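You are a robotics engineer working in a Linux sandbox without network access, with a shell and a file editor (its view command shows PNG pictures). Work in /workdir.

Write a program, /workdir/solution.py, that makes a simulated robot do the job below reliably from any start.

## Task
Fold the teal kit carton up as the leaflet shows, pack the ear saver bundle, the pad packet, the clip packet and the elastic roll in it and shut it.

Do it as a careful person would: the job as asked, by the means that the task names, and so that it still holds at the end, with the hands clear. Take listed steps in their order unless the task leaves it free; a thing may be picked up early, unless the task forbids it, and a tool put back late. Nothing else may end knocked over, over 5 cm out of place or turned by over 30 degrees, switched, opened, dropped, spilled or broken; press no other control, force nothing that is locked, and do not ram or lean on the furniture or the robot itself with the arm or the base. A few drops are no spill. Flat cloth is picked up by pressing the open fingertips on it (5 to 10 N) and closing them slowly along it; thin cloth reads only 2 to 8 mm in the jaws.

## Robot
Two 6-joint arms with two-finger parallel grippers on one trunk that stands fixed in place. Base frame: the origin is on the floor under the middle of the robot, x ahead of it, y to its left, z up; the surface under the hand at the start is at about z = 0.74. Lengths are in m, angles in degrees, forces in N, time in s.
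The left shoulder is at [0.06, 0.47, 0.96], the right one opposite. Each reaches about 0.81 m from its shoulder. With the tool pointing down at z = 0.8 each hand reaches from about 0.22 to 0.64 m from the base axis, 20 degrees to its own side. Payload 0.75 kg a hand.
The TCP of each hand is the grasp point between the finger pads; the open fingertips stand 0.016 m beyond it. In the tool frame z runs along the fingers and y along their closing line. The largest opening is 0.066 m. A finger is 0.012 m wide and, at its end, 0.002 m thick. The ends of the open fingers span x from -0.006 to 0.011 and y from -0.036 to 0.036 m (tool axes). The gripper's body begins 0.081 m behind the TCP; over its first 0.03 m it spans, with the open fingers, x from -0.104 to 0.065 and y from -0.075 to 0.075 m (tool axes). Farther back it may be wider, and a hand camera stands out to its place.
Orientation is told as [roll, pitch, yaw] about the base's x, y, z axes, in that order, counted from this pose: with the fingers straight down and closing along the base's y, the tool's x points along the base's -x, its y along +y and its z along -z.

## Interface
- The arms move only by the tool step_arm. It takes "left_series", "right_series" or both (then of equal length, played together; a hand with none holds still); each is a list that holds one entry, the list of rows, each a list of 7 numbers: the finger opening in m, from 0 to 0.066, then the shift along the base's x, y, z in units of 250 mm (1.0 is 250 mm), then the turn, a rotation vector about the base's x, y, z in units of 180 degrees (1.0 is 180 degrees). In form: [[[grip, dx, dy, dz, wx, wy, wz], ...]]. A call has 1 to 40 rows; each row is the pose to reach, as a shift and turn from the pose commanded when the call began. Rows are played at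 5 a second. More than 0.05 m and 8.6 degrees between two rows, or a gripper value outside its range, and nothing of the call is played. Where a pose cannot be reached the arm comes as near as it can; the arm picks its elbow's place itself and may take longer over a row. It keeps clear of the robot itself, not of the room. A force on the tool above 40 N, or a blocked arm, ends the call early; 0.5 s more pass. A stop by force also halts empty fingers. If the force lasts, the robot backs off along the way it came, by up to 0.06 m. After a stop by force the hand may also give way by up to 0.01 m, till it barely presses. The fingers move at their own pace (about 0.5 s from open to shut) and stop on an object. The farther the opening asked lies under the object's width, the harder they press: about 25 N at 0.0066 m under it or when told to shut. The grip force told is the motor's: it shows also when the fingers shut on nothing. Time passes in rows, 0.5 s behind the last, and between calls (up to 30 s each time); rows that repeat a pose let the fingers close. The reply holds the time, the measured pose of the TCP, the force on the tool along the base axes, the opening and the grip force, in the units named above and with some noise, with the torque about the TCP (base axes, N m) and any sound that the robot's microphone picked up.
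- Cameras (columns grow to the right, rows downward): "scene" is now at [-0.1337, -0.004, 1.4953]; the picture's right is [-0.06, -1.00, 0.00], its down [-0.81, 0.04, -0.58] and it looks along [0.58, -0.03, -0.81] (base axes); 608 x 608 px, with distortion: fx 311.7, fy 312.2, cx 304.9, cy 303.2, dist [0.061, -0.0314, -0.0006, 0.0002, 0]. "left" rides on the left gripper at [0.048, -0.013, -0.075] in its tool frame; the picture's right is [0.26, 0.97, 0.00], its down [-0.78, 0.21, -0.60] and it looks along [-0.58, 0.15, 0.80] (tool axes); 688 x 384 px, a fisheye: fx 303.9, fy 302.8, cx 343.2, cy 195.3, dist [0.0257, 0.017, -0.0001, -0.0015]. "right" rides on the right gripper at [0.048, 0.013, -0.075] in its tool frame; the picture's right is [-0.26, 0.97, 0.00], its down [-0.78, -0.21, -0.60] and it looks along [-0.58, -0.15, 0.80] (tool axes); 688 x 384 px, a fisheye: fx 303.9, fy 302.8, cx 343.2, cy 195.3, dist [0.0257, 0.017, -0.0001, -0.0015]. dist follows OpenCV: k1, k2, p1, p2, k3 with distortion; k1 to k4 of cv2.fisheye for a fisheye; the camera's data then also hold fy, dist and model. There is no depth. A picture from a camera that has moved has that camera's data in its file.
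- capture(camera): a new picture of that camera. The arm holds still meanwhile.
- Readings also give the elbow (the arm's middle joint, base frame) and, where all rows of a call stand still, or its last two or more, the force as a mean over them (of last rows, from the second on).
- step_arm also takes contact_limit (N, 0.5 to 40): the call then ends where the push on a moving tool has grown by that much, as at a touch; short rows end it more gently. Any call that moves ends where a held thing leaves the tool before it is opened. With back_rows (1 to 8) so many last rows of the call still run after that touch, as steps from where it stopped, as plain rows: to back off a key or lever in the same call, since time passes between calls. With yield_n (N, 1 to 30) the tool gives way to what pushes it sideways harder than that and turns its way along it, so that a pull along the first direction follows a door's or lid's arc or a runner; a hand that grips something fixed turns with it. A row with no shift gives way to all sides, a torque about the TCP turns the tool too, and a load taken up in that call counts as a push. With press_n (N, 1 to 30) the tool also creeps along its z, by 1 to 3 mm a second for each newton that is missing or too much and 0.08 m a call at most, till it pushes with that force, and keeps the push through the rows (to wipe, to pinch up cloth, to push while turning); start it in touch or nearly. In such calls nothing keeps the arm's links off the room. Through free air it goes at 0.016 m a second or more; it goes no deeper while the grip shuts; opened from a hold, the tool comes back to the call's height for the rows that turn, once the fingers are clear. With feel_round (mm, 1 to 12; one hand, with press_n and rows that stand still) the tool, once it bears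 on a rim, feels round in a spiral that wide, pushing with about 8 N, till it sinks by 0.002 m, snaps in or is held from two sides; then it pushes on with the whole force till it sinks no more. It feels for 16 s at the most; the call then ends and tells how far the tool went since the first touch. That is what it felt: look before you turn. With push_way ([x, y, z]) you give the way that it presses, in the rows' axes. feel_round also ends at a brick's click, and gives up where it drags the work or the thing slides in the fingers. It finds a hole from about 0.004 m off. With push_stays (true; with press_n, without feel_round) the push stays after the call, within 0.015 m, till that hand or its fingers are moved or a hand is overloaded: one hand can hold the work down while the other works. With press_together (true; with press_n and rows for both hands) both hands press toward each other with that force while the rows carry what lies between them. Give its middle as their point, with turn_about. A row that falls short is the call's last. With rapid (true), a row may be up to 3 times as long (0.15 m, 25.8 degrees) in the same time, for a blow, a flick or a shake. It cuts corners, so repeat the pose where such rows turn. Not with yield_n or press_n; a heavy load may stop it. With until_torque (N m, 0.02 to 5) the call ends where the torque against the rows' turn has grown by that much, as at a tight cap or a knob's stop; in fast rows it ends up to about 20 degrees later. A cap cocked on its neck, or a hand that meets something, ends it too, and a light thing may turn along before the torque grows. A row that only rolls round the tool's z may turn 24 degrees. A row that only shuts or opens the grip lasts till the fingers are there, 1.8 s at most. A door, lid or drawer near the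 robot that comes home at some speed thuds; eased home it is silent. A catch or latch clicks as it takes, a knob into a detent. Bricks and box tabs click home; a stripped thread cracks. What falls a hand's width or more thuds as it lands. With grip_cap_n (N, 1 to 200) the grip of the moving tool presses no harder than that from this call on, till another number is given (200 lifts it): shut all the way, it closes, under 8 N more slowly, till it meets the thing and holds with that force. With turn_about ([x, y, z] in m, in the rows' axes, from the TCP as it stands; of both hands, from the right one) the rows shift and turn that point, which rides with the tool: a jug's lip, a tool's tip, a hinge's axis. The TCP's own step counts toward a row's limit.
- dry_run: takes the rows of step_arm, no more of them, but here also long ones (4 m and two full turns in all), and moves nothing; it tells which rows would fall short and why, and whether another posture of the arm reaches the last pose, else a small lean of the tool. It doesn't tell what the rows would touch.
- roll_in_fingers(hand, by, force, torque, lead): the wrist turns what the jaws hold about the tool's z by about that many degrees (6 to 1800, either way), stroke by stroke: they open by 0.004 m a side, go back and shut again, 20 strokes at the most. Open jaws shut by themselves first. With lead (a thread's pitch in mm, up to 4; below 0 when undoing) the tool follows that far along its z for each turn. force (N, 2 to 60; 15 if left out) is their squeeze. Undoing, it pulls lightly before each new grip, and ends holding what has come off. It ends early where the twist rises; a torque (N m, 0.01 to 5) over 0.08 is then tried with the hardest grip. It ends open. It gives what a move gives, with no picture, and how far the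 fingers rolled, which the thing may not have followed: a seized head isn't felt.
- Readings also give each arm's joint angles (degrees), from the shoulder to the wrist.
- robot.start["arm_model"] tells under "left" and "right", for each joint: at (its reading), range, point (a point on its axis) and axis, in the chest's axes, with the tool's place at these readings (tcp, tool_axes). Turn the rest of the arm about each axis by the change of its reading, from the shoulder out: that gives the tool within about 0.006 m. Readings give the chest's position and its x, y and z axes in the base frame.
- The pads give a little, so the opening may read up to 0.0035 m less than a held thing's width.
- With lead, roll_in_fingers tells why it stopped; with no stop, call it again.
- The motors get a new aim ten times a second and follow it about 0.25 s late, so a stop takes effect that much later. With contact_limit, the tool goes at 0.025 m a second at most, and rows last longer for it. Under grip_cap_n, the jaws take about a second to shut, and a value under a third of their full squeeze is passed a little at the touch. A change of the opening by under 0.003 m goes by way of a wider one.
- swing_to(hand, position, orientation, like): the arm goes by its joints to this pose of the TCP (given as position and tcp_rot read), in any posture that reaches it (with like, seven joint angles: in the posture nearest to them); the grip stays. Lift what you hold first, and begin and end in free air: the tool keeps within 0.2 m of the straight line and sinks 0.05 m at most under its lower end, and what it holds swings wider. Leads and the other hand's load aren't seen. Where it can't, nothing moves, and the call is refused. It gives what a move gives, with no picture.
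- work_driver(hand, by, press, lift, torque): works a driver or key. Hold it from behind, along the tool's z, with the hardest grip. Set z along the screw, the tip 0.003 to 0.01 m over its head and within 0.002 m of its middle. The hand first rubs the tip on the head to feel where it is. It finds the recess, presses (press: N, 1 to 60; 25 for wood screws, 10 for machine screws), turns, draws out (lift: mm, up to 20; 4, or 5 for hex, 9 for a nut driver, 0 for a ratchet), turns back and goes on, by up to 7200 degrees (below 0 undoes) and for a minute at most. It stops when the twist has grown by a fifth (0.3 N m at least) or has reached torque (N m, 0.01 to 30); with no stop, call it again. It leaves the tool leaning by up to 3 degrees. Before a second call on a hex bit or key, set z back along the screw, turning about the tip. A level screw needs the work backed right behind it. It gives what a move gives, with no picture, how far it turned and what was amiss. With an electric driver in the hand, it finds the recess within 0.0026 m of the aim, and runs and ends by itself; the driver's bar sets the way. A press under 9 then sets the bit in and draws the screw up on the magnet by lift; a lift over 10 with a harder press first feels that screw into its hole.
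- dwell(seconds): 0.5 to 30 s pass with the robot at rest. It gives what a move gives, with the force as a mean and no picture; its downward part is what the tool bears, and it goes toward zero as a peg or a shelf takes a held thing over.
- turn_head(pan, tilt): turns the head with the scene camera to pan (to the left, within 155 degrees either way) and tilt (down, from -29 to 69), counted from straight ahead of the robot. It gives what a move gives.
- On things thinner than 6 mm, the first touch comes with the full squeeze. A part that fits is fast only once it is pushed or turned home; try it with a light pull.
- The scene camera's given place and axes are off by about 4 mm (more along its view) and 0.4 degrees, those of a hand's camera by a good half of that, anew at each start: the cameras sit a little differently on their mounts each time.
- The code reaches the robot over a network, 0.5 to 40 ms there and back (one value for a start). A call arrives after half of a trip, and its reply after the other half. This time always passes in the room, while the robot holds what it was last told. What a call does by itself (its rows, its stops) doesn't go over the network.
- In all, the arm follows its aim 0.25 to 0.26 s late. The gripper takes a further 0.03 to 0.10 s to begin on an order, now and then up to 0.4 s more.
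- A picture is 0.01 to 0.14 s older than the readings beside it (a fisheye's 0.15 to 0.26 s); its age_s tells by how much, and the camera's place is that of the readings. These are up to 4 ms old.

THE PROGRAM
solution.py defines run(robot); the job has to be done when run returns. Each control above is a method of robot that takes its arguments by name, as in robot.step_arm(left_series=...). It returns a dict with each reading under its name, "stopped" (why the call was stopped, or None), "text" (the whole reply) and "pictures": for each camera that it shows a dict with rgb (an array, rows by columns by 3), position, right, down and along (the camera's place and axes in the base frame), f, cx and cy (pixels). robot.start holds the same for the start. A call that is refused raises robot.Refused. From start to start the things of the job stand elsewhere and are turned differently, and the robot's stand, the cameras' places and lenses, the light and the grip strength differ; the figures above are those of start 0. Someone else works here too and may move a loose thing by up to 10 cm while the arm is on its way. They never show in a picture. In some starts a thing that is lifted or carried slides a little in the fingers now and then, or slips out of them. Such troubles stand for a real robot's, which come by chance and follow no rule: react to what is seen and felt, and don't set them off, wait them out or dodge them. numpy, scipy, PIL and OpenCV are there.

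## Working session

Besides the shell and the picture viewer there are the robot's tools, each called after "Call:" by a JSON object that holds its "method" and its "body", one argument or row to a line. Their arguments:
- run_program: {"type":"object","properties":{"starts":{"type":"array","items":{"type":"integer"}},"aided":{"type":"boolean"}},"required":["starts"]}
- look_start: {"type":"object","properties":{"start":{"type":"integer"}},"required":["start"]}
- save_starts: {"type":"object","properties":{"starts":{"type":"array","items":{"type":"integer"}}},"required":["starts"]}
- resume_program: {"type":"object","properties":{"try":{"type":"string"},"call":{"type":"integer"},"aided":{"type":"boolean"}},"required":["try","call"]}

Start 0 reads:
clock: 0.0
left_position: [0.3978, 0.1288, 0.9668]
left_tcp_rot: [0.6, 0.5, -0.1]
left_contact_force: [0.6, -1.8, 0.4]
left_moment: [0.02, 0.02, 0.02]
left_width: 0.066
left_grip_force: 0.0
left_joint angles: [45.3, 26.0, 0.0, 71.1, 0.0, 83.7, 45.2]
left_elbow: [0.1899, 0.3379, 1.203]
right_position: [0.2629, -0.1215, 1.0754]
right_tcp_rot: [-0.5, 0.3, 0.1]
right_contact_force: [0.1, 0.8, 0.2]
right_moment: [-0.01, 0.01, 0.0]
right_width: 0.066
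right_grip_force: 0.0
right_joint angles: [59.8, 9.2, 0.0, 75.4, 0.0, 96.1, 59.7]
right_elbow: [0.1138, -0.378, 1.2471]
chest position: [0.0, -0.0, 0.9598]
chest axes: [[1.0, 0.0, 0.0], [0.0, 1.0, 0.0], [0.0, 0.0, 1.0]]
head pan, tilt: [-3.2, 54.4]
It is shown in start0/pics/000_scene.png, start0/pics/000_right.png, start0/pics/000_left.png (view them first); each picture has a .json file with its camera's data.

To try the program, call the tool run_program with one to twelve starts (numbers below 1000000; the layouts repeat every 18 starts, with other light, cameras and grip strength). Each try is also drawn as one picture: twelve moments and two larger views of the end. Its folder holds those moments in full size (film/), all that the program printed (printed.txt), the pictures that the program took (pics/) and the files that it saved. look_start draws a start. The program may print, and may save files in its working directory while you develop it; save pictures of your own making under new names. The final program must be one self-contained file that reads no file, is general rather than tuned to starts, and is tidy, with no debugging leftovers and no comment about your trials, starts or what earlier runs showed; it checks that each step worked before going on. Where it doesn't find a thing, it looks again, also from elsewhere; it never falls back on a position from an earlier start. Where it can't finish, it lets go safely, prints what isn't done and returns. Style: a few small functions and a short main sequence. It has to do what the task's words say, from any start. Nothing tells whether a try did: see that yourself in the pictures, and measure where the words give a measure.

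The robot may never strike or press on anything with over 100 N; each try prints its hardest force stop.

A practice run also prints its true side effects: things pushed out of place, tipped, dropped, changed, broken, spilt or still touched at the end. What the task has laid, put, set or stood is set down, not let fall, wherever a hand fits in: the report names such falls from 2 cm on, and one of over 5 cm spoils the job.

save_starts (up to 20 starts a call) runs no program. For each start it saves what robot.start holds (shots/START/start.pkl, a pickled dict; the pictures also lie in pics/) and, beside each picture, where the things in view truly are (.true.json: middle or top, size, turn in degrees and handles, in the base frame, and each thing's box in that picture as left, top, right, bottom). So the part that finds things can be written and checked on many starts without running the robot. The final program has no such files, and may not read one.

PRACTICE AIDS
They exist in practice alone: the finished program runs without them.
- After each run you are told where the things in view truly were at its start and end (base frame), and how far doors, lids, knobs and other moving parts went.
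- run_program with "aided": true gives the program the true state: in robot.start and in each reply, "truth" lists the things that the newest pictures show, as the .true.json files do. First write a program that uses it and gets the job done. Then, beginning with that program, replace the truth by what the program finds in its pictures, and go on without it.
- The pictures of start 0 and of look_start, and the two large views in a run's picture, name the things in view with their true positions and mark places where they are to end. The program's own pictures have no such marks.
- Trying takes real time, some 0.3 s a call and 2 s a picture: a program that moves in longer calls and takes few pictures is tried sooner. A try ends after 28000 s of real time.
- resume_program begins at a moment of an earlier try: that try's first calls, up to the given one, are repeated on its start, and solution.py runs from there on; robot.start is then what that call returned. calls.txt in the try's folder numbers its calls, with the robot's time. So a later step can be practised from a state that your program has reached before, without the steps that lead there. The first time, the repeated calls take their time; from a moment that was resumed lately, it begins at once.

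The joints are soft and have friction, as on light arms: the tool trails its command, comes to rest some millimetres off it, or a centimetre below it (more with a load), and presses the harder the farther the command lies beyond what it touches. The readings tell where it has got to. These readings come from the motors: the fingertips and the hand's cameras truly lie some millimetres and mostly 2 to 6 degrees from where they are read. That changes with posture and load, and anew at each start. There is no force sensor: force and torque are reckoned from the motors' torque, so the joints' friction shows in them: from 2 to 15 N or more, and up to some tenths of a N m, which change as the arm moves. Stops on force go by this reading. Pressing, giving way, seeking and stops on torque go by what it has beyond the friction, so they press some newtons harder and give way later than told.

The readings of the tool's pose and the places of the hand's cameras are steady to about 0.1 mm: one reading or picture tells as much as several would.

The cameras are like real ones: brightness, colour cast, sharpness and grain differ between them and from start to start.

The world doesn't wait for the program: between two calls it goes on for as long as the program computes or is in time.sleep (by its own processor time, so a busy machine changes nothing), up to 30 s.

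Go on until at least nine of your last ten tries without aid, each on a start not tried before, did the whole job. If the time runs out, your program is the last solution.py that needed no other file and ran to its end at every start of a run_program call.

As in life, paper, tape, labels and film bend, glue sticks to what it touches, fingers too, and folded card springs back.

```bash
cd /workdir; ls -laR . | head -50; cat start0/pics/*.json; nproc; free -g
```

```text
.:
total 16
drwxr-xr-x  4 agent agent 4096 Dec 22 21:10 .
drwxr-xr-x 22 root  root  4096 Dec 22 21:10 ..
drwxr-xr-x  2 agent agent 4096 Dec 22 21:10 pics
drwxr-xr-x  3 agent agent 4096 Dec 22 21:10 start0

./pics:
total 8
drwxr-xr-x 2 agent agent 4096 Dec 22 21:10 .
drwxr-xr-x 4 agent agent 4096 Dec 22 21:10 ..

./start0:
total 12
drwxr-xr-x 3 agent agent 4096 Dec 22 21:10 .
drwxr-xr-x 4 agent agent 4096 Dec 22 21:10 ..
drwxr-xr-x 2 agent agent 4096 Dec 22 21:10 pics

./start0/pics:
total 1200
drwxr-xr-x 2 agent agent   4096 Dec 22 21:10 .
drwxr-xr-x 3 agent agent   4096 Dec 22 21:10 ..
-rw-r--r-- 1 agent agent    273 Jan  1  1970 000_left.json
-rw-r--r-- 1 agent agent 337132 Jan  1  1970 000_left.png
-rw-r--r-- 1 agent agent    275 Jan  1  1970 000_right.json
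-rw-r--r-- 1 agent agent 378757 Jan  1  1970 000_right.png
-rw-r--r-- 1 agent agent    274 Jan  1  1970 000_scene.json
-rw-r--r-- 1 agent agent 484179 Jan  1  1970 000_scene.png
{"position": [0.3509, 0.1166, 1.043], "right": [-0.2556, 0.9667, 0.0124], "down": [0.7804, 0.1987, 0.5929], "along": [0.5706, 0.1612, -0.8052], "f": 303.9, "cx": 343.2, "cy": 195.3, "fy": 302.8, "dist": [0.0257, 0.017, -0.0001, -0.0015], "model": "fisheye", "age_s": 0.185}{"position": [0.2161, -0.1088, 1.151], "right": [0.2535, 0.9673, -0.009], "down": [0.7779, -0.1984, 0.5961], "along": [0.5749, -0.1581, -0.8029], "f": 303.9, "cx": 343.2, "cy": 195.3, "fy": 302.8, "dist": [0.0257, 0.017, -0.0001, -0.0015], "model": "fisheye", "age_s": 0.194}{"position": [-0.1337, -0.004, 1.4953], "right": [-0.055, -0.9985, 0.0], "down": [-0.812, 0.0447, -0.5819], "along": [0.581, -0.032, -0.8133], "f": 311.7, "cx": 304.9, "cy": 303.2, "fy": 312.2, "dist": [0.061, -0.0314, -0.0006, 0.0002, 0], "model": "radial", "age_s": 0.035}2
               total        used        free      shared  buff/cache   available
Mem:               3           0           3           0           0           3
Swap:              0           0           0
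```

View /workdir/start0/pics/000_scene.png

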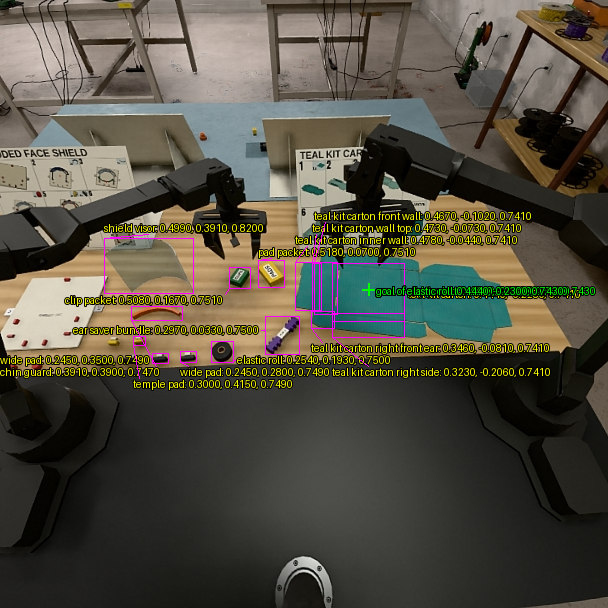

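View /workdir/start0/pics/000_right.png

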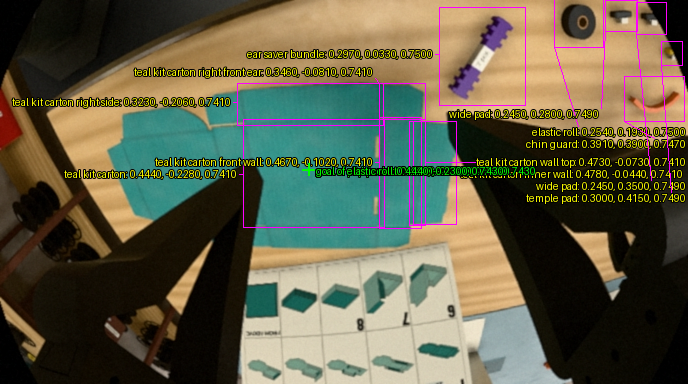

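View /workdir/start0/pics/000_left.png

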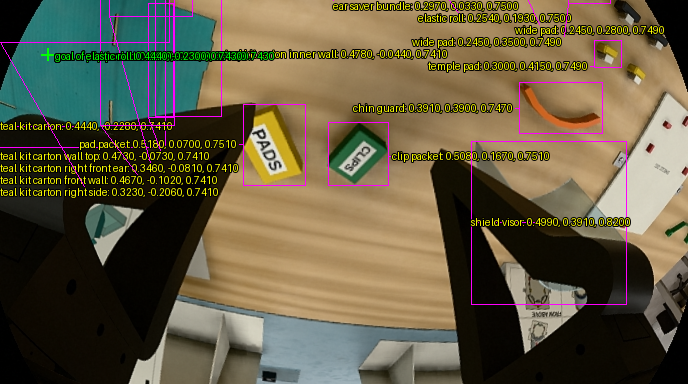

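Call:
{"method": "save_starts", "body": {
  "starts": [0,1,2,3,4,5,6,7,8,9,10,11,12,13,14,15,16,17]
}}

```text
shots/0: start.pkl, pics/000_scene.true.json, pics/000_right.true.json, pics/000_left.true.json
shots/1: start.pkl, pics/000_scene.true.json, pics/000_right.true.json, pics/000_left.true.json
shots/2: start.pkl, pics/000_scene.true.json, pics/000_right.true.json, pics/000_left.true.json
shots/3: start.pkl, pics/000_scene.true.json, pics/000_right.true.json, pics/000_left.true.json
shots/4: start.pkl, pics/000_scene.true.json, pics/000_right.true.json, pics/000_left.true.json
shots/5: start.pkl, pics/000_scene.true.json, pics/000_right.true.json, pics/000_left.true.json
shots/6: start.pkl, pics/000_scene.true.json, pics/000_right.true.json, pics/000_left.true.json
shots/7: start.pkl, pics/000_scene.true.json, pics/000_right.true.json, pics/000_left.true.json
shots/8: start.pkl, pics/000_scene.true.json, pics/000_right.true.json, pics/000_left.true.json
shots/9: start.pkl, pics/000_scene.true.json, pics/000_right.true.json, pics/000_left.true.json
shots/10: start.pkl, pics/000_scene.true.json, pics/000_right.true.json, pics/000_left.true.json
shots/11: start.pkl, pics/000_scene.true.json, pics/000_right.true.json, pics/000_left.true.json
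shots/12: start.pkl, pics/000_scene.true.json, pics/000_right.true.json, pics/000_left.true.json
shots/13: start.pkl, pics/000_scene.true.json, pics/000_right.true.json, pics/000_left.true.json
shots/14: start.pkl, pics/000_scene.true.json, pics/000_right.true.json, pics/000_left.true.json
shots/15: start.pkl, pics/000_scene.true.json, pics/000_right.true.json, pics/000_left.true.json
shots/16: start.pkl, pics/000_scene.true.json, pics/000_right.true.json, pics/000_left.true.json
shots/17: start.pkl, pics/000_scene.true.json, pics/000_right.true.json, pics/000_left.true.json
```

```bash
cd /workdir; ls shots/0 shots/0/pics; python3 -c "
import json
for c in ['scene','right','left']:
    d=json.load(open(f'shots/0/pics/000_{c}.true.json'))
    print(c)
    if isinstance(d,list):
        for t in d: print(t)
    else:
        for k,v in d.items():
            if isinstance(v,list):
                print(k)
                for t in v: print('  ',t)
            else: print(k,v)
"; python3 -c "
import pickle
d=pickle.load(open('shots/0/start.pkl','rb'))
for k,v in d.items():
    if k=='pictures':
        for c,p in v.items(): print(c,{a:(b if a!='rgb' else b.shape) for a,b in p.items()})
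    else: print(k,v)
"; python3 -c "import cv2,scipy,numpy;print(cv2.__version__,scipy.__version__,numpy.__version__)"; python3 --version; pip list 2>/dev/null
```

```text
shots/0:
pics
start.pkl

shots/0/pics:
000_left.json
000_left.png
000_left.true.json
000_right.json
000_right.png
000_right.true.json
000_scene.json
000_scene.png
000_scene.true.json
scene
time_s 0.0
things
   {'name': 'teal kit carton', 'centre': [0.444, -0.228, 0.741], 'size': [0.193, 0.203, 0.003], 'yaw': 170.0, 'tilt': 0, 'foot_top_z': [0.74, 0.743], 'box': [332, 263, 404, 321]}
   {'name': 'ear saver bundle', 'centre': [0.297, 0.033, 0.75], 'size': [0.12, 0.024, 0.021], 'yaw': 141.0, 'tilt': 0, 'foot_top_z': [0.74, 0.761], 'box': [265, 316, 299, 354]}
   {'name': 'teal kit carton inside', 'top': [0.444, -0.23, 0.743], 'size': [0.166, 0.166], 'yaw': 170.0}
   {'name': 'pad packet', 'centre': [0.518, 0.07, 0.751], 'size': [0.08, 0.048, 0.022], 'yaw': 31.0, 'tilt': 0, 'foot_top_z': [0.74, 0.762], 'box': [258, 260, 284, 287]}
   {'name': 'clip packet', 'centre': [0.508, 0.167, 0.751], 'size': [0.056, 0.04, 0.022], 'yaw': -26.0, 'tilt': 0, 'foot_top_z': [0.74, 0.762], 'box': [229, 267, 250, 288]}
   {'name': 'elastic roll', 'centre': [0.254, 0.193, 0.75], 'size': [0.05, 0.05, 0.02], 'yaw': -111.0, 'tilt': 0, 'foot_top_z': [0.74, 0.76], 'box': [211, 341, 233, 362]}
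   {'name': 'teal kit carton inner wall', 'centre': [0.478, -0.044, 0.741], 'handles': [[0.481, -0.026, 0.741]], 'moves': 'turns', 'axis': [0.98, -0.18, 0.0], 'pivot': [0.473, -0.069, 0.741], 'now': 0.0, 'shut_open': [90.0, 0.0], 'box': [295, 262, 319, 310]}
   {'name': 'wide pad', 'centre': [0.245, 0.28, 0.749], 'size': [0.036, 0.018, 0.018], 'yaw': -85.0, 'tilt': 0, 'foot_top_z': [0.74, 0.757], 'box': [180, 351, 196, 362]}
   {'name': 'teal kit carton wall top', 'centre': [0.473, -0.073, 0.741], 'moves': 'turns', 'axis': [0.98, -0.18, 0.0], 'pivot': [0.472, -0.076, 0.741], 'now': -0.0, 'shut_open': [90.0, 0.0], 'box': [312, 263, 321, 310]}
   {'name': 'teal kit carton right front ear', 'centre': [0.346, -0.081, 0.741], 'handles': [[0.354, -0.059, 0.741]], 'moves': 'turns', 'axis': [0.98, -0.18, 0.0], 'pivot': [0.34, -0.109, 0.741], 'now': -0.0, 'shut_open': [90.0, 0.0], 'box': [311, 311, 334, 328]}
   {'name': 'shield visor', 'centre': [0.499, 0.391, 0.82], 'size': [0.182, 0.064, 0.16], 'yaw': -93.0, 'tilt': 0, 'foot_top_z': [0.74, 0.9], 'handles': [[0.53, 0.389, 0.885]], 'box': [104, 238, 193, 293]}
   {'name': 'teal kit carton front wall', 'centre': [0.467, -0.102, 0.741], 'moves': 'turns', 'axis': [0.98, -0.18, 0.0], 'pivot': [0.462, -0.128, 0.741], 'now': -0.0, 'shut_open': [90.0, 0.0], 'box': [314, 262, 337, 314]}
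   {'name': 'chin guard', 'centre': [0.391, 0.39, 0.747], 'size': [0.134, 0.031, 0.015], 'yaw': -88.0, 'tilt': 0, 'foot_top_z': [0.74, 0.755], 'box': [131, 306, 182, 320]}
   {'name': 'teal kit carton right side', 'centre': [0.323, -0.206, 0.741], 'moves': 'turns', 'axis': [0.18, 0.98, 0.0], 'pivot': [0.349, -0.211, 0.741], 'now': 0.0, 'shut_open': [90.0, 0.0], 'box': [332, 313, 404, 337]}
   {'name': 'wide pad', 'centre': [0.245, 0.35, 0.749], 'size': [0.036, 0.018, 0.018], 'yaw': -88.0, 'tilt': 0, 'foot_top_z': [0.74, 0.757], 'box': [152, 353, 168, 363]}
   {'name': 'temple pad', 'centre': [0.3, 0.415, 0.749], 'size': [0.024, 0.018, 0.018], 'yaw': -86.0, 'tilt': 0, 'foot_top_z': [0.74, 0.757], 'box': [133, 336, 145, 345]}
right
time_s 0.0
things
   {'name': 'teal kit carton', 'centre': [0.444, -0.228, 0.741], 'size': [0.193, 0.203, 0.003], 'yaw': 170.0, 'tilt': 0, 'foot_top_z': [0.74, 0.743], 'box': [243, 119, 384, 227]}
   {'name': 'ear saver bundle', 'centre': [0.297, 0.033, 0.75], 'size': [0.12, 0.024, 0.021], 'yaw': 141.0, 'tilt': 0, 'foot_top_z': [0.74, 0.761], 'box': [439, 7, 525, 105]}
   {'name': 'teal kit carton inside', 'top': [0.444, -0.23, 0.743], 'size': [0.166, 0.166], 'yaw': 170.0}
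   {'name': 'pad packet', 'centre': [0.518, 0.07, 0.751], 'size': [0.08, 0.048, 0.022], 'yaw': 31.0, 'tilt': 0, 'foot_top_z': [0.74, 0.762]}
   {'name': 'clip packet', 'centre': [0.508, 0.167, 0.751], 'size': [0.056, 0.04, 0.022], 'yaw': -26.0, 'tilt': 0, 'foot_top_z': [0.74, 0.762]}
   {'name': 'elastic roll', 'centre': [0.254, 0.193, 0.75], 'size': [0.05, 0.05, 0.02], 'yaw': -111.0, 'tilt': 0, 'foot_top_z': [0.74, 0.76], 'box': [554, -5, 603, 47]}
   {'name': 'teal kit carton inner wall', 'centre': [0.478, -0.044, 0.741], 'handles': [[0.481, -0.026, 0.741]], 'moves': 'turns', 'axis': [0.98, -0.18, 0.0], 'pivot': [0.473, -0.069, 0.741], 'now': 0.0, 'shut_open': [90.0, 0.0], 'box': [413, 121, 456, 224]}
   {'name': 'wide pad', 'centre': [0.245, 0.28, 0.749], 'size': [0.036, 0.018, 0.018], 'yaw': -85.0, 'tilt': 0, 'foot_top_z': [0.74, 0.757], 'box': [605, 0, 637, 31]}
   {'name': 'teal kit carton wall top', 'centre': [0.473, -0.073, 0.741], 'moves': 'turns', 'axis': [0.98, -0.18, 0.0], 'pivot': [0.472, -0.076, 0.741], 'now': -0.0, 'shut_open': [90.0, 0.0], 'box': [409, 121, 425, 225]}
   {'name': 'teal kit carton right front ear', 'centre': [0.346, -0.081, 0.741], 'handles': [[0.354, -0.059, 0.741]], 'moves': 'turns', 'axis': [0.98, -0.18, 0.0], 'pivot': [0.34, -0.109, 0.741], 'now': -0.0, 'shut_open': [90.0, 0.0], 'box': [379, 83, 425, 119]}
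   {'name': 'shield visor', 'centre': [0.499, 0.391, 0.82], 'size': [0.182, 0.064, 0.16], 'yaw': -93.0, 'tilt': 0, 'foot_top_z': [0.74, 0.9], 'handles': [[0.53, 0.389, 0.885]]}
   {'name': 'teal kit carton front wall', 'centre': [0.467, -0.102, 0.741], 'moves': 'turns', 'axis': [0.98, -0.18, 0.0], 'pivot': [0.462, -0.128, 0.741], 'now': -0.0, 'shut_open': [90.0, 0.0], 'box': [379, 117, 421, 228]}
   {'name': 'chin guard', 'centre': [0.391, 0.39, 0.747], 'size': [0.134, 0.031, 0.015], 'yaw': -88.0, 'tilt': 0, 'foot_top_z': [0.74, 0.755], 'box': [624, 76, 684, 121]}
   {'name': 'teal kit carton right side', 'centre': [0.323, -0.206, 0.741], 'moves': 'turns', 'axis': [0.18, 0.98, 0.0], 'pivot': [0.349, -0.211, 0.741], 'now': 0.0, 'shut_open': [90.0, 0.0], 'box': [237, 83, 383, 125]}
   {'name': 'wide pad', 'centre': [0.245, 0.35, 0.749], 'size': [0.036, 0.018, 0.018], 'yaw': -88.0, 'tilt': 0, 'foot_top_z': [0.74, 0.757], 'box': [636, 2, 666, 34]}
   {'name': 'temple pad', 'centre': [0.3, 0.415, 0.749], 'size': [0.024, 0.018, 0.018], 'yaw': -86.0, 'tilt': 0, 'foot_top_z': [0.74, 0.757], 'box': [661, 41, 682, 65]}
left
time_s 0.0
things
   {'name': 'teal kit carton', 'centre': [0.444, -0.228, 0.741], 'size': [0.193, 0.203, 0.003], 'yaw': 170.0, 'tilt': 0, 'foot_top_z': [0.74, 0.743], 'box': [-19, -87, 165, 147]}
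   {'name': 'ear saver bundle', 'centre': [0.297, 0.033, 0.75], 'size': [0.12, 0.024, 0.021], 'yaw': 141.0, 'tilt': 0, 'foot_top_z': [0.74, 0.761], 'box': [199, -133, 329, -15]}
   {'name': 'teal kit carton inside', 'top': [0.444, -0.23, 0.743], 'size': [0.166, 0.166], 'yaw': 170.0}
   {'name': 'pad packet', 'centre': [0.518, 0.07, 0.751], 'size': [0.08, 0.048, 0.022], 'yaw': 31.0, 'tilt': 0, 'foot_top_z': [0.74, 0.762], 'box': [243, 104, 305, 185]}
   {'name': 'clip packet', 'centre': [0.508, 0.167, 0.751], 'size': [0.056, 0.04, 0.022], 'yaw': -26.0, 'tilt': 0, 'foot_top_z': [0.74, 0.762], 'box': [328, 122, 388, 185]}
   {'name': 'elastic roll', 'centre': [0.254, 0.193, 0.75], 'size': [0.05, 0.05, 0.02], 'yaw': -111.0, 'tilt': 0, 'foot_top_z': [0.74, 0.76], 'box': [418, -112, 498, -40]}
   {'name': 'teal kit carton inner wall', 'centre': [0.478, -0.044, 0.741], 'handles': [[0.481, -0.026, 0.741]], 'moves': 'turns', 'axis': [0.98, -0.18, 0.0], 'pivot': [0.473, -0.069, 0.741], 'now': 0.0, 'shut_open': [90.0, 0.0], 'box': [155, -3, 221, 116]}
   {'name': 'wide pad', 'centre': [0.245, 0.28, 0.749], 'size': [0.036, 0.018, 0.018], 'yaw': -85.0, 'tilt': 0, 'foot_top_z': [0.74, 0.757], 'box': [515, -66, 564, -28]}
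   {'name': 'teal kit carton wall top', 'centre': [0.473, -0.073, 0.741], 'moves': 'turns', 'axis': [0.98, -0.18, 0.0], 'pivot': [0.472, -0.076, 0.741], 'now': -0.0, 'shut_open': [90.0, 0.0], 'box': [148, 3, 173, 117]}
   {'name': 'teal kit carton right front ear', 'centre': [0.346, -0.081, 0.741], 'handles': [[0.354, -0.059, 0.741]], 'moves': 'turns', 'axis': [0.98, -0.18, 0.0], 'pivot': [0.34, -0.109, 0.741], 'now': -0.0, 'shut_open': [90.0, 0.0], 'box': [109, -74, 192, 16]}
   {'name': 'shield visor', 'centre': [0.499, 0.391, 0.82], 'size': [0.182, 0.064, 0.16], 'yaw': -93.0, 'tilt': 0, 'foot_top_z': [0.74, 0.9], 'handles': [[0.53, 0.389, 0.885]], 'box': [471, 141, 626, 304]}
   {'name': 'teal kit carton front wall', 'centre': [0.467, -0.102, 0.741], 'moves': 'turns', 'axis': [0.98, -0.18, 0.0], 'pivot': [0.462, -0.128, 0.741], 'now': -0.0, 'shut_open': [90.0, 0.0], 'box': [100, -21, 174, 125]}
   {'name': 'chin guard', 'centre': [0.391, 0.39, 0.747], 'size': [0.134, 0.031, 0.015], 'yaw': -88.0, 'tilt': 0, 'foot_top_z': [0.74, 0.755], 'box': [519, 82, 602, 133]}
   {'name': 'teal kit carton right side', 'centre': [0.323, -0.206, 0.741], 'moves': 'turns', 'axis': [0.18, 0.98, 0.0], 'pivot': [0.349, -0.211, 0.741], 'now': 0.0, 'shut_open': [90.0, 0.0], 'box': [-1, -123, 169, 42]}
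   {'name': 'wide pad', 'centre': [0.245, 0.35, 0.749], 'size': [0.036, 0.018, 0.018], 'yaw': -88.0, 'tilt': 0, 'foot_top_z': [0.74, 0.757], 'box': [568, -35, 610, 3]}
   {'name': 'temple pad', 'centre': [0.3, 0.415, 0.749], 'size': [0.024, 0.018, 0.018], 'yaw': -86.0, 'tilt': 0, 'foot_top_z': [0.74, 0.757], 'box': [594, 40, 621, 67]}
stopped None
text clock: 0.0
left_position: [0.3978, 0.1288, 0.9668]
left_tcp_rot: [0.6, 0.5, -0.1]
left_contact_force: [0.6, -1.8, 0.4]
left_moment: [0.02, 0.02, 0.02]
left_width: 0.066
left_grip_force: 0.0
left_joint angles: [45.3, 26.0, 0.0, 71.1, 0.0, 83.7, 45.2]
left_elbow: [0.1899, 0.3379, 1.203]
right_position: [0.2629, -0.1215, 1.0754]
right_tcp_rot: [-0.5, 0.3, 0.1]
right_contact_force: [0.1, 0.8, 0.2]
right_moment: [-0.01, 0.01, 0.0]
right_width: 0.066
right_grip_force: 0.0
right_joint angles: [59.8, 9.2, 0.0, 75.4, 0.0, 96.1, 59.7]
right_elbow: [0.1138, -0.378, 1.2471]
chest position: [0.0, -0.0, 0.9598]
chest axes: [[1.0, 0.0, 0.0], [0.0, 1.0, 0.0], [0.0, 0.0, 1.0]]
head pan, tilt: [-3.2, 54.4]
clock 0.0
left_position [0.3978, 0.1288, 0.9668]
left_tcp_rot [0.6, 0.5, -0.1]
left_contact_force [0.6, -1.8, 0.4]
left_moment [0.02, 0.02, 0.02]
left_width 0.066
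left_grip_force 0.0
left_joint angles [45.3, 26.0, 0.0, 71.1, 0.0, 83.7, 45.2]
left_elbow [0.1899, 0.3379, 1.203]
right_position [0.2629, -0.1215, 1.0754]
right_tcp_rot [-0.5, 0.3, 0.1]
right_contact_force [0.1, 0.8, 0.2]
right_moment [-0.01, 0.01, 0.0]
right_width 0.066
right_grip_force 0.0
right_joint angles [59.8, 9.2, 0.0, 75.4, 0.0, 96.1, 59.7]
right_elbow [0.1138, -0.378, 1.2471]
chest position [0.0, -0.0, 0.9598]
chest axes [[1.0, 0.0, 0.0], [0.0, 1.0, 0.0], [0.0, 0.0, 1.0]]
head pan, tilt [-3.2, 54.4]
scene {'position': array([-0.1337, -0.004 ,  1.4953]), 'right': array([-0.055 , -0.9985,  0.    ]), 'down': array([-0.812 ,  0.0447, -0.5819]), 'along': array([ 0.581 , -0.032 , -0.8133]), 'f': 311.7, 'cx': 304.9, 'cy': 303.2, 'fy': 312.2, 'dist': array([ 0.061 , -0.0314, -0.0006,  0.0002,  0.    ]), 'model': 'radial', 'age_s': 0.035, 'rgb': (608, 608, 3)}
right {'position': array([ 0.2161, -0.1088,  1.151 ]), 'right': array([ 0.2535,  0.9673, -0.009 ]), 'down': array([ 0.7779, -0.1984,  0.5961]), 'along': array([ 0.5749, -0.1581, -0.8029]), 'f': 303.9, 'cx': 343.2, 'cy': 195.3, 'fy': 302.8, 'dist': array([ 0.0257,  0.017 , -0.0001, -0.0015]), 'model': 'fisheye', 'age_s': 0.194, 'rgb': (384, 688, 3)}
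left {'position': array([0.3509, 0.1166, 1.043 ]), 'right': array([-0.2556,  0.9667,  0.0124]), 'down': array([0.7804, 0.1987, 0.5929]), 'along': array([ 0.5706,  0.1612, -0.8052]), 'f': 303.9, 'cx': 343.2, 'cy': 195.3, 'fy': 302.8, 'dist': array([ 0.0257,  0.017 , -0.0001, -0.0015]), 'model': 'fisheye', 'age_s': 0.185, 'rgb': (384, 688, 3)}
arm_model {'left': {'at': [45.31, 26.04, 0.0, 71.06, -0.01, 83.74, 45.17], 'range': [[-175.0, 175.0], [-104.0, 70.0], [0.0, 0.0], [2.0, 178.0], [-175.0, 175.0], [-105.0, 126.0], [-175.0, 175.0]], 'point': [[0.06, 0.47, -0.048], [0.06, 0.47, 0.0], [0.06, 0.47, 0.0], [0.1902, 0.3383, 0.2434], [0.3298, 0.1972, 0.2187], [0.3996, 0.1267, 0.2064], [0.3985, 0.1278, 0.1016]], 'axis': [[0.0, 0.0, -1.0], [0.711, 0.7032, 0.0], [0.0, 0.0, 0.0], [0.711, 0.7032, 0.0], [-0.6978, 0.7055, 0.1235], [0.711, 0.7032, 0.0002], [0.0101, -0.0104, 0.9999]], 'slides': [False, False, False, False, False, False, False], 'tcp': [0.3976, 0.1288, 0.0066], 'tool_axes': [[-1.0, 0.0018, 0.0093], [0.0019, 0.9999, 0.0104], [-0.0093, 0.0104, -0.9999]]}, 'right': {'at': [59.78, 9.19, 0.0, 75.35, -0.01, 96.06, 59.65], 'range': [[-175.0, 175.0], [-104.0, 70.0], [0.0, 0.0], [2.0, 178.0], [-175.0, 175.0], [-105.0, 126.0], [-175.0, 175.0]], 'point': [[0.06, -0.47, -0.0481], [0.06, -0.47, 0.0], [0.06, -0.47, 0.0], [0.1137, -0.3778, 0.2866], [0.2139, -0.2058, 0.3056], [0.264, -0.1197, 0.3151], [0.2635, -0.1207, 0.2104]], 'axis': [[0.0, 0.0, 1.0], [-0.8641, 0.5033, 0.0], [0.0, 0.0, 0.0], [-0.8641, 0.5033, 0.0], [0.5011, 0.8602, 0.095], [-0.8641, 0.5034, -0.0001], [-0.0052, -0.0092, -0.9999]], 'slides': [False, False, False, False, False, False, False], 'tcp': [0.2631, -0.1216, 0.1154], 'tool_axes': [[-1.0, -0.0014, 0.0044], [-0.0014, 1.0, -0.0092], [-0.0044, -0.0092, -0.9999]]}}
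4.12.0 1.16.1 2.3.5
Python 3.13.15
```

```bash
cd /workdir; python3 -c "
import json,cv2,numpy as np
ims=[]
for s in range(18):
    im=cv2.imread(f'shots/{s}/pics/000_scene.png')[100:420]
    cv2.putText(im,str(s),(5,25),0,0.9,(0,0,255),2)
    ims.append(im)
for k in range(3):
    cv2.imwrite(f'pics/m{k}.png',np.vstack([np.hstack(ims[k*6+2*i:k*6+2*i+2]) for i in range(3)]))
names=set()
for s in range(18):
    T={}
    for c in ['scene','right','left']:
        for t in json.load(open(f'shots/{s}/pics/000_{c}.true.json'))['things']:
            T[t['name']]=t; names.add(t['name'])
    print(s,[(n,T[n]['centre'],T[n]['yaw'],T[n]['size']) if n in T else (n,None) for n in ['teal kit carton']])
    print('    ',[(n[:4],T[n]['centre'][:2],T[n]['yaw']) if n in T else (n,None) for n in ['ear saver bundle','pad packet','clip packet','elastic roll']])
print(names)
"
```

```text
0 [('teal kit carton', [0.444, -0.228, 0.741], 170.0, [0.193, 0.203, 0.003])]
     [('ear ', [0.297, 0.033], 141.0), ('pad ', [0.518, 0.07], 31.0), ('clip', [0.508, 0.167], -26.0), ('elas', [0.254, 0.193], -111.0)]
1 [('teal kit carton', [0.325, -0.341, 0.741], 161.0, [0.193, 0.203, 0.003])]
     [('ear ', [0.493, 0.067], 19.0), ('pad ', [0.462, -0.049], 45.0), ('clip', [0.293, 0.063], -95.0), ('elas', [0.337, -0.065], -125.0)]
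2 [('teal kit carton', [0.467, -0.305, 0.741], 160.0, [0.193, 0.203, 0.003])]
     [('ear ', [0.326, 0.008], -115.0), ('pad ', [0.608, 0.105], -16.0), ('clip', [0.49, 0.074], 0.0), ('elas', [0.497, -0.011], -36.0)]
3 [('teal kit carton', [0.389, -0.296, 0.741], 169.0, [0.193, 0.203, 0.003])]
     [('ear ', [0.234, 0.028], -80.0), ('pad ', [0.474, 0.028], -176.0), ('clip', [0.318, 0.253], -86.0), ('elas', [0.369, 0.02], 156.0)]
4 [('teal kit carton', [0.319, -0.191, 0.741], 176.0, [0.193, 0.203, 0.003])]
     [('ear ', [0.409, 0.223], -7.0), ('pad ', [0.515, 0.031], 90.0), ('clip', [0.273, 0.116], -52.0), ('elas', [0.437, 0.118], 30.0)]
5 [('teal kit carton', [0.374, -0.347, 0.741], 174.0, [0.193, 0.203, 0.003])]
     [('ear ', [0.441, 0.112], -64.0), ('pad ', [0.442, -0.023], -1.0), ('clip', [0.54, -0.014], -126.0), ('elas', [0.345, -0.071], 86.0)]
6 [('teal kit carton', [0.304, -0.138, 0.741], -179.0, [0.193, 0.203, 0.003])]
     [('ear ', [0.243, 0.178], -84.0), ('pad ', [0.487, 0.204], -149.0), ('clip', [0.389, 0.292], 84.0), ('elas', [0.558, 0.021], 102.0)]
7 [('teal kit carton', [0.392, -0.112, 0.741], 157.0, [0.193, 0.203, 0.003])]
     [('ear ', [0.268, 0.258], 41.0), ('pad ', [0.545, 0.148], -6.0), ('clip', [0.456, 0.219], -101.0), ('elas', [0.308, 0.144], 180.0)]
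8 [('teal kit carton', [0.487, -0.317, 0.741], -175.0, [0.193, 0.203, 0.003])]
     [('ear ', [0.326, 0.026], 69.0), ('pad ', [0.435, 0.163], -114.0), ('clip', [0.591, 0.047], 133.0), ('elas', [0.506, 0.036], 82.0)]
9 [('teal kit carton', [0.416, -0.192, 0.741], 147.0, [0.193, 0.203, 0.003])]
     [('ear ', [0.381, 0.146], -176.0), ('pad ', [0.519, 0.286], 116.0), ('clip', [0.238, 0.269], -61.0), ('elas', [0.574, 0.088], -160.0)]
10 [('teal kit carton', [0.315, -0.141, 0.741], -176.0, [0.193, 0.203, 0.003])]
     [('ear ', [0.256, 0.166], 128.0), ('pad ', [0.483, 0.163], 15.0), ('clip', [0.577, 0.136], -96.0), ('elas', [0.552, 0.015], -52.0)]
11 [('teal kit carton', [0.391, -0.295, 0.741], -172.0, [0.193, 0.203, 0.003])]
     [('ear ', [0.412, 0.113], 125.0), ('pad ', [0.528, 0.105], -135.0), ('clip', [0.264, 0.209], -22.0), ('elas', [0.288, 0.068], -68.0)]
12 [('teal kit carton', [0.493, -0.318, 0.741], 175.0, [0.193, 0.203, 0.003])]
     [('ear ', [0.324, 0.075], -142.0), ('pad ', [0.482, 0.094], -176.0), ('clip', [0.574, -0.042], -116.0), ('elas', [0.472, -0.047], -58.0)]
13 [('teal kit carton', [0.419, -0.347, 0.741], 159.0, [0.193, 0.203, 0.003])]
     [('ear ', [0.415, 0.153], -166.0), ('pad ', [0.492, -0.039], 26.0), ('clip', [0.616, -0.043], -139.0), ('elas', [0.37, -0.008], -162.0)]
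14 [('teal kit carton', [0.41, -0.268, 0.741], -149.0, [0.193, 0.203, 0.003])]
     [('ear ', [0.314, 0.107], -76.0), ('pad ', [0.519, -0.006], -108.0), ('clip', [0.425, 0.132], -82.0), ('elas', [0.399, 0.039], 87.0)]
15 [('teal kit carton', [0.357, -0.235, 0.741], -154.0, [0.193, 0.203, 0.003])]
     [('ear ', [0.251, 0.267], 177.0), ('pad ', [0.485, 0.066], -44.0), ('clip', [0.224, 0.069], -82.0), ('elas', [0.505, -0.046], 139.0)]
16 [('teal kit carton', [0.319, -0.16, 0.741], 172.0, [0.193, 0.203, 0.003])]
     [('ear ', [0.297, 0.149], -81.0), ('pad ', [0.541, 0.161], -109.0), ('clip', [0.338, 0.27], -143.0), ('elas', [0.408, 0.134], -61.0)]
17 [('teal kit carton', [0.311, -0.159, 0.741], 170.0, [0.193, 0.203, 0.003])]
     [('ear ', [0.248, 0.143], -76.0), ('pad ', [0.297, 0.274], -135.0), ('clip', [0.352, 0.132], -80.0), ('elas', [0.443, 0.167], -6.0)]
{'teal kit carton left back ear', 'teal kit carton wall top', 'clip packet', 'teal kit carton inside', 'teal kit carton right side', 'pad packet', 'teal kit carton right back ear', 'teal kit carton left side', 'teal kit carton left front ear', 'teal kit carton', 'teal kit carton back wall', 'leaflet', 'teal kit carton front wall', 'shield visor', 'wide pad', 'ear saver bundle', 'teal kit carton right front ear', 'teal kit carton inner wall', 'temple pad', 'elastic roll', 'chin guard'}
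```

View /workdir/pics/m0.png

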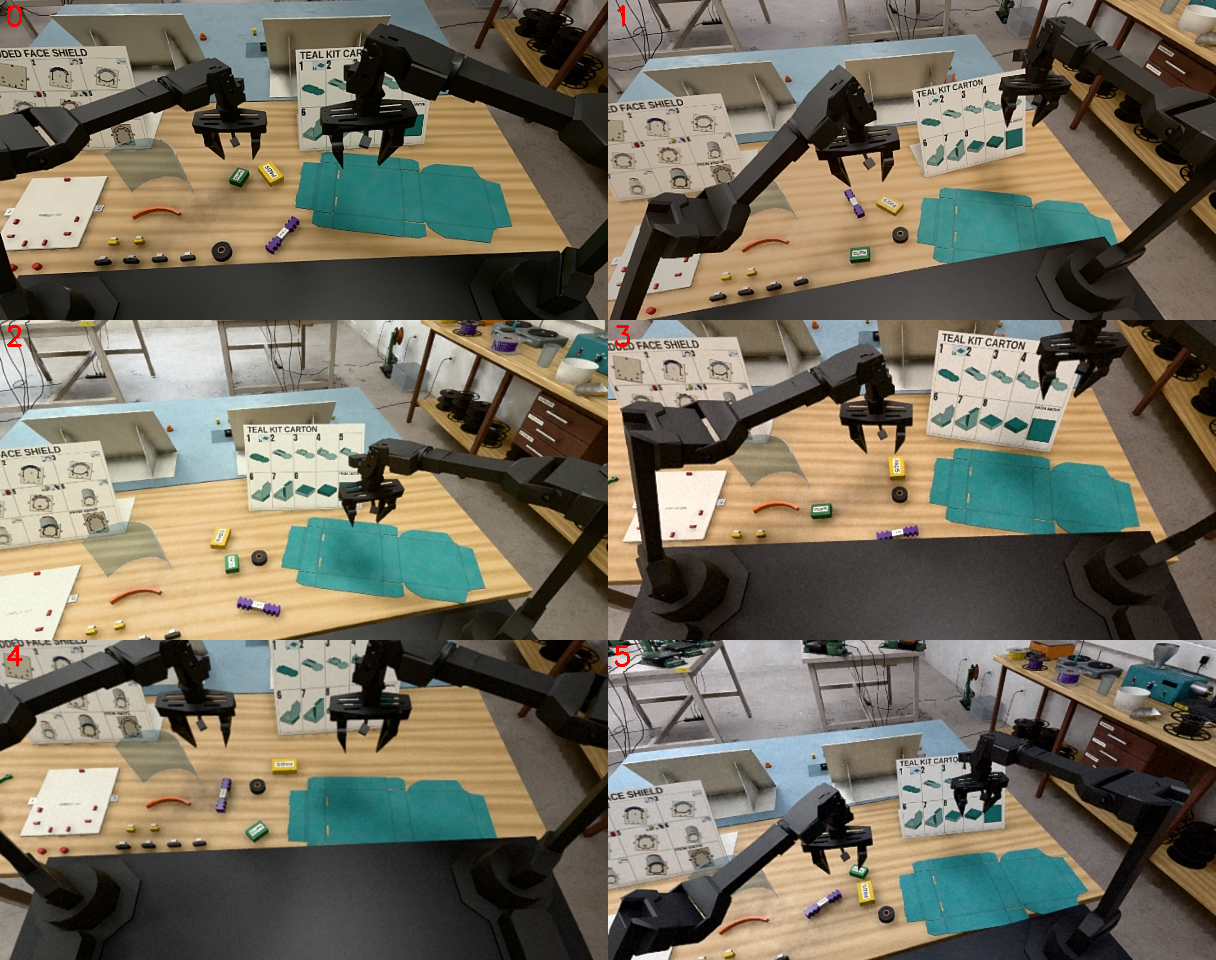

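View /workdir/pics/m1.png

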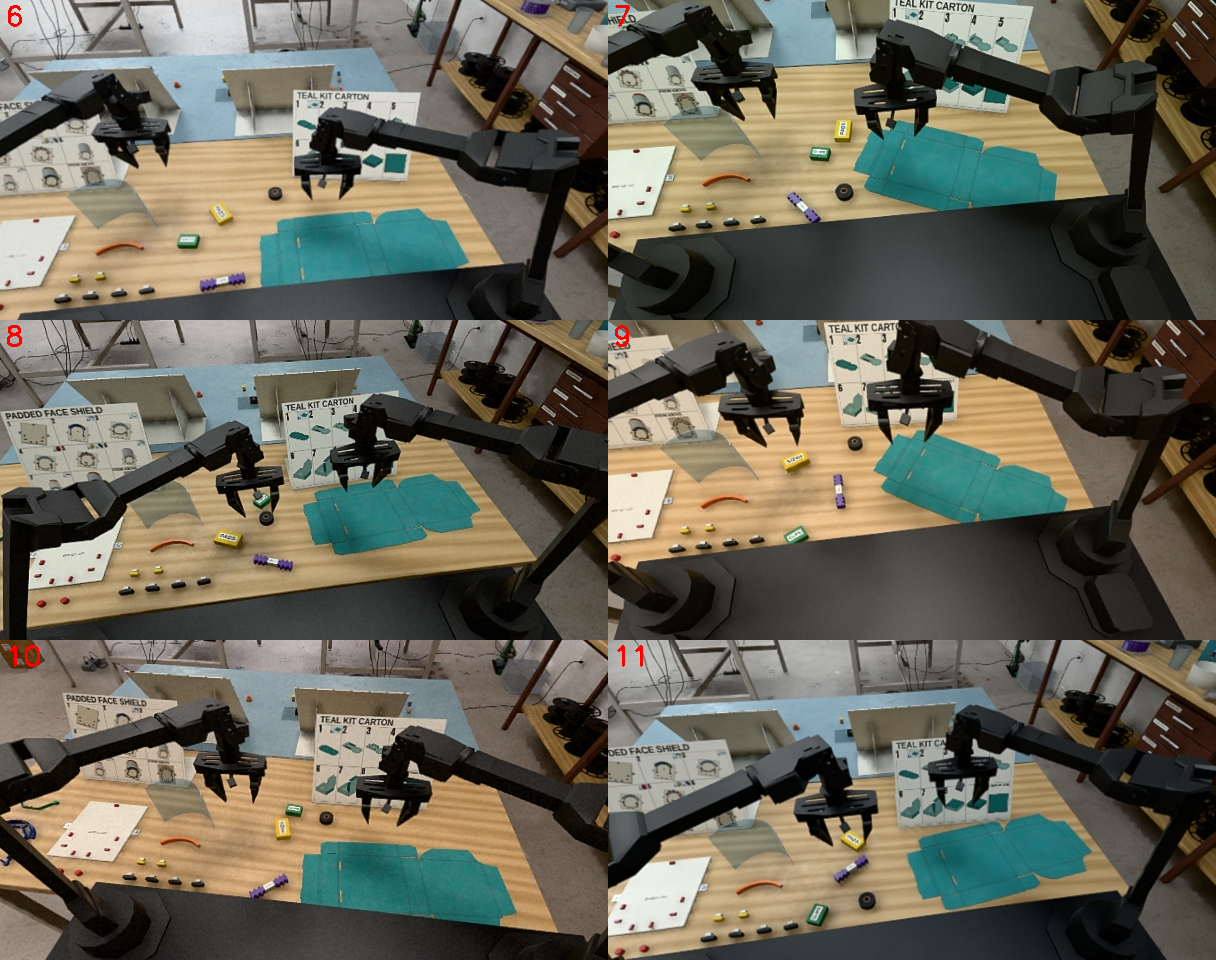

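View /workdir/pics/m2.png

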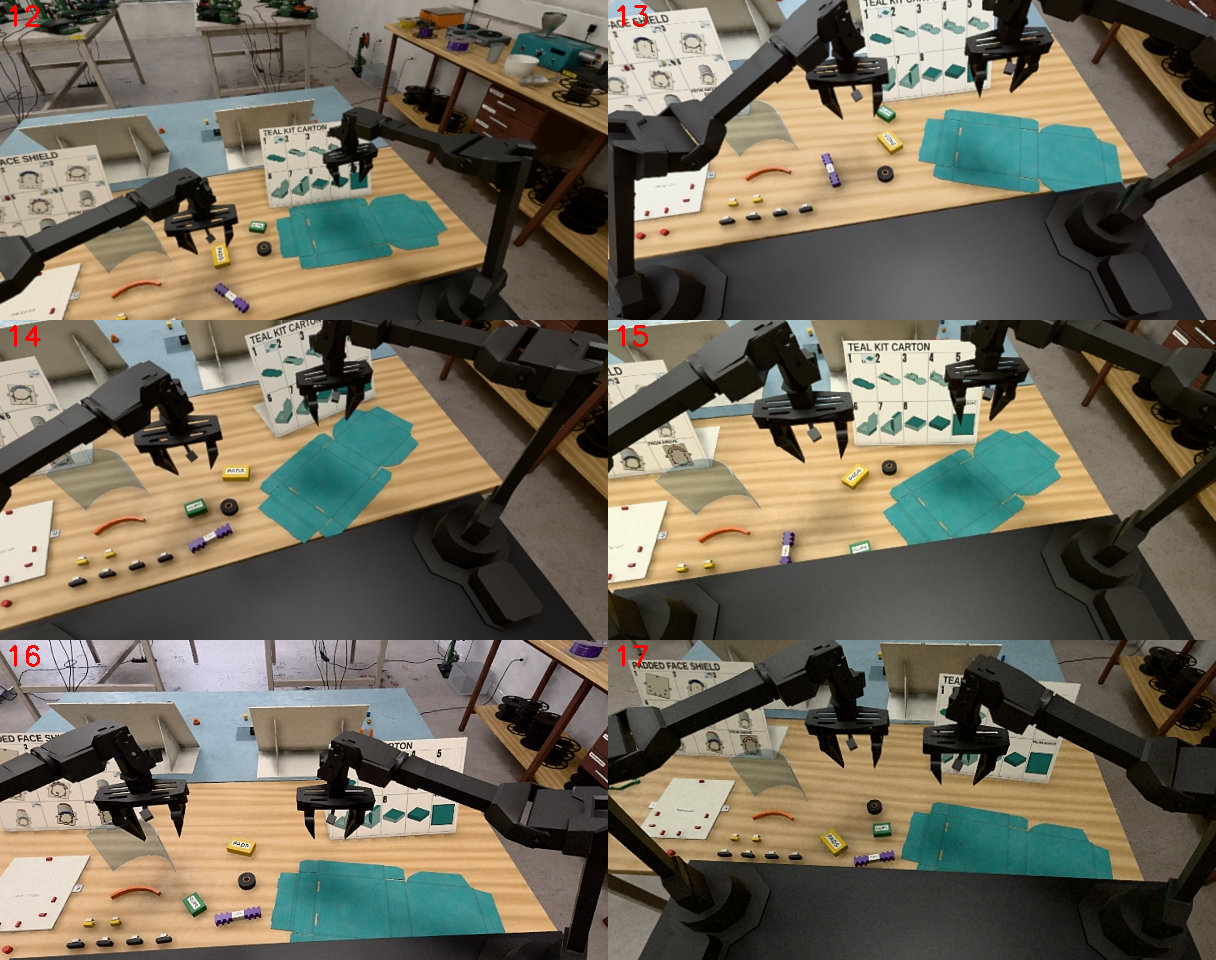

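```bash
cd /workdir; cat > geo0.py <<'E'
import json,numpy as np,collections
D=collections.defaultdict(list)
for s in range(18):
    T={}
    for c in ['scene','right','left']:
        for t in json.load(open(f'shots/{s}/pics/000_{c}.true.json'))['things']:
            T[t['name']]=t
    c=T['teal kit carton']; y=np.radians(c['yaw']); R=np.array([[np.cos(y),-np.sin(y),0],[np.sin(y),np.cos(y),0],[0,0,1]]); o=np.array(c['centre'])
    for n,t in T.items():
        if 'teal' in n or n=='leaflet':
            for k in ['centre','top','pivot']:
                if k in t: D[n,k].append(R.T@(np.array(t[k])-o))
            if 'axis' in t: D[n,'axis'].append(R.T@np.array(t['axis']))
            if 'handles' in t: D[n,'h'].append(R.T@(np.array(t['handles'][0])-o))
            if 'shut_open' in t: D[n,'so'].append(t['shut_open']+[t['now']])
        if n=='leaflet': print(s,t)
for k in sorted(D): print(k,len(D[k]),np.round(np.mean(D[k],0),4),np.round(np.std(D[k],0),4))
E
python3 geo0.py
```

```text
1 {'name': 'leaflet', 'centre': [0.692, -0.392, 0.873], 'size': [0.42, 0.193, 0.265], 'yaw': -82.0, 'tilt': 0, 'foot_top_z': [0.74, 1.005], 'box': [31, 196, 217, 370]}
3 {'name': 'leaflet', 'centre': [0.668, -0.303, 0.873], 'size': [0.42, 0.193, 0.265], 'yaw': -104.0, 'tilt': 0, 'foot_top_z': [0.74, 1.005], 'box': [73, 227, 238, 456]}
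5 {'name': 'leaflet', 'centre': [0.732, -0.428, 0.873], 'size': [0.42, 0.193, 0.265], 'yaw': -98.0, 'tilt': 0, 'foot_top_z': [0.74, 1.005], 'box': [65, 207, 200, 438]}
11 {'name': 'leaflet', 'centre': [0.66, -0.273, 0.873], 'size': [0.42, 0.193, 0.265], 'yaw': -92.0, 'tilt': 0, 'foot_top_z': [0.74, 1.005], 'box': [107, 200, 243, 387]}
('leaflet', 'centre') 4 [-0.3182 -0.0147  0.132 ] [0.0459 0.046  0.    ]
('teal kit carton', 'centre') 18 [0. 0. 0.] [0. 0. 0.]
('teal kit carton back wall', 'axis') 12 [ 1.0021e+00 -6.0000e-04  0.0000e+00] [0.0028 0.0073 0.    ]
('teal kit carton back wall', 'centre') 12 [1.000e-04 1.285e-01 0.000e+00] [0.0007 0.0004 0.    ]
('teal kit carton back wall', 'pivot') 12 [0.0002 0.1018 0.    ] [0.0007 0.0004 0.    ]
('teal kit carton back wall', 'so') 12 [90.  0.  0.] [0. 0. 0.]
('teal kit carton front wall', 'axis') 18 [-1.0017  0.0015  0.    ] [0.0028 0.0072 0.    ]
('teal kit carton front wall', 'centre') 18 [-1.000e-04 -1.282e-01  0.000e+00] [0.0007 0.0003 0.    ]
('teal kit carton front wall', 'pivot') 18 [-1.000e-04 -1.016e-01  0.000e+00] [0.0006 0.0004 0.    ]
('teal kit carton front wall', 'so') 18 [90.  0.  0.] [0. 0. 0.]
('teal kit carton inner wall', 'axis') 16 [-1.0014  0.0012  0.    ] [0.0028 0.0076 0.    ]
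('teal kit carton inner wall', 'centre') 16 [-0.0002 -0.1875  0.    ] [0.0009 0.0004 0.    ]
('teal kit carton inner wall', 'h') 16 [-2.000e-04 -2.056e-01  0.000e+00] [0.0011 0.0004 0.    ]
('teal kit carton inner wall', 'pivot') 16 [-1.000e-04 -1.613e-01  0.000e+00] [0.0008 0.0004 0.    ]
('teal kit carton inner wall', 'so') 16 [90.  0.  0.] [0. 0. 0.]
('teal kit carton inside', 'top') 18 [-0.0001  0.0019  0.002 ] [0.0003 0.0004 0.    ]
('teal kit carton left back ear', 'axis') 7 [ 1.0015 -0.0012  0.    ] [0.003  0.0072 0.    ]
('teal kit carton left back ear', 'centre') 7 [-0.1229  0.1279  0.    ] [0.0006 0.0008 0.    ]
('teal kit carton left back ear', 'h') 7 [-0.1122  0.1504  0.    ] [0.0008 0.0006 0.    ]
('teal kit carton left back ear', 'pivot') 7 [-0.1237  0.0987  0.    ] [0.0007 0.0008 0.    ]
('teal kit carton left back ear', 'so') 7 [90.  0.  0.] [0. 0. 0.]
('teal kit carton left front ear', 'axis') 11 [-1.0019e+00  6.0000e-04  0.0000e+00] [0.0028 0.0077 0.    ]
('teal kit carton left front ear', 'centre') 11 [-0.1229 -0.1272  0.    ] [0.0006 0.0007 0.    ]
('teal kit carton left front ear', 'h') 11 [-0.1123 -0.15    0.    ] [0.0008 0.0007 0.    ]
('teal kit carton left front ear', 'pivot') 11 [-0.1237 -0.0979  0.    ] [0.0006 0.0007 0.    ]
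('teal kit carton left front ear', 'so') 11 [90.  0.  0.] [0. 0. 0.]
('teal kit carton left side', 'axis') 15 [0.0011 1.0021 0.    ] [0.0077 0.0025 0.    ]
('teal kit carton left side', 'centre') 15 [-0.1233  0.0003  0.    ] [0.0003 0.0007 0.    ]
('teal kit carton left side', 'pivot') 15 [-0.0965  0.0001  0.    ] [0.0004 0.0006 0.    ]
('teal kit carton left side', 'so') 15 [90.  0.  0.] [0. 0. 0.]
('teal kit carton right back ear', 'axis') 8 [1.0034e+00 5.0000e-04 0.0000e+00] [0.0018 0.0066 0.    ]
('teal kit carton right back ear', 'centre') 8 [0.1228 0.1278 0.    ] [0.0006 0.0006 0.    ]
('teal kit carton right back ear', 'h') 8 [0.1184 0.1503 0.    ] [0.0008 0.0007 0.    ]
('teal kit carton right back ear', 'pivot') 8 [0.1235 0.0983 0.    ] [0.0005 0.0005 0.    ]
('teal kit carton right back ear', 'so') 8 [90.  0.  0.] [0. 0. 0.]
('teal kit carton right front ear', 'axis') 17 [-1.002   0.0012  0.    ] [0.0025 0.0073 0.    ]
('teal kit carton right front ear', 'centre') 17 [ 0.1228 -0.1274  0.    ] [0.0007 0.0007 0.    ]
('teal kit carton right front ear', 'h') 17 [ 0.1186 -0.1501  0.    ] [0.0009 0.0008 0.    ]
('teal kit carton right front ear', 'pivot') 17 [ 0.1237 -0.0983  0.    ] [0.0005 0.0008 0.    ]
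('teal kit carton right front ear', 'so') 17 [90.  0.  0.] [0. 0. 0.]
('teal kit carton right side', 'axis') 17 [-0.0019 -1.0017  0.    ] [0.0071 0.0028 0.    ]
('teal kit carton right side', 'centre') 17 [ 1.232e-01 -1.000e-04  0.000e+00] [0.0004 0.0007 0.    ]
('teal kit carton right side', 'pivot') 17 [ 0.0965 -0.0001  0.    ] [0.0004 0.0005 0.    ]
('teal kit carton right side', 'so') 17 [90.  0.  0.] [0. 0. 0.]
('teal kit carton wall top', 'axis') 18 [-1.0017  0.0015  0.    ] [0.0028 0.0072 0.    ]
('teal kit carton wall top', 'centre') 18 [-0.0003 -0.158   0.    ] [0.001  0.0004 0.    ]
('teal kit carton wall top', 'pivot') 18 [-0.0002 -0.1545  0.    ] [0.0008 0.0004 0.    ]
('teal kit carton wall top', 'so') 18 [90.  0.  0.] [0. 0. 0.]
```

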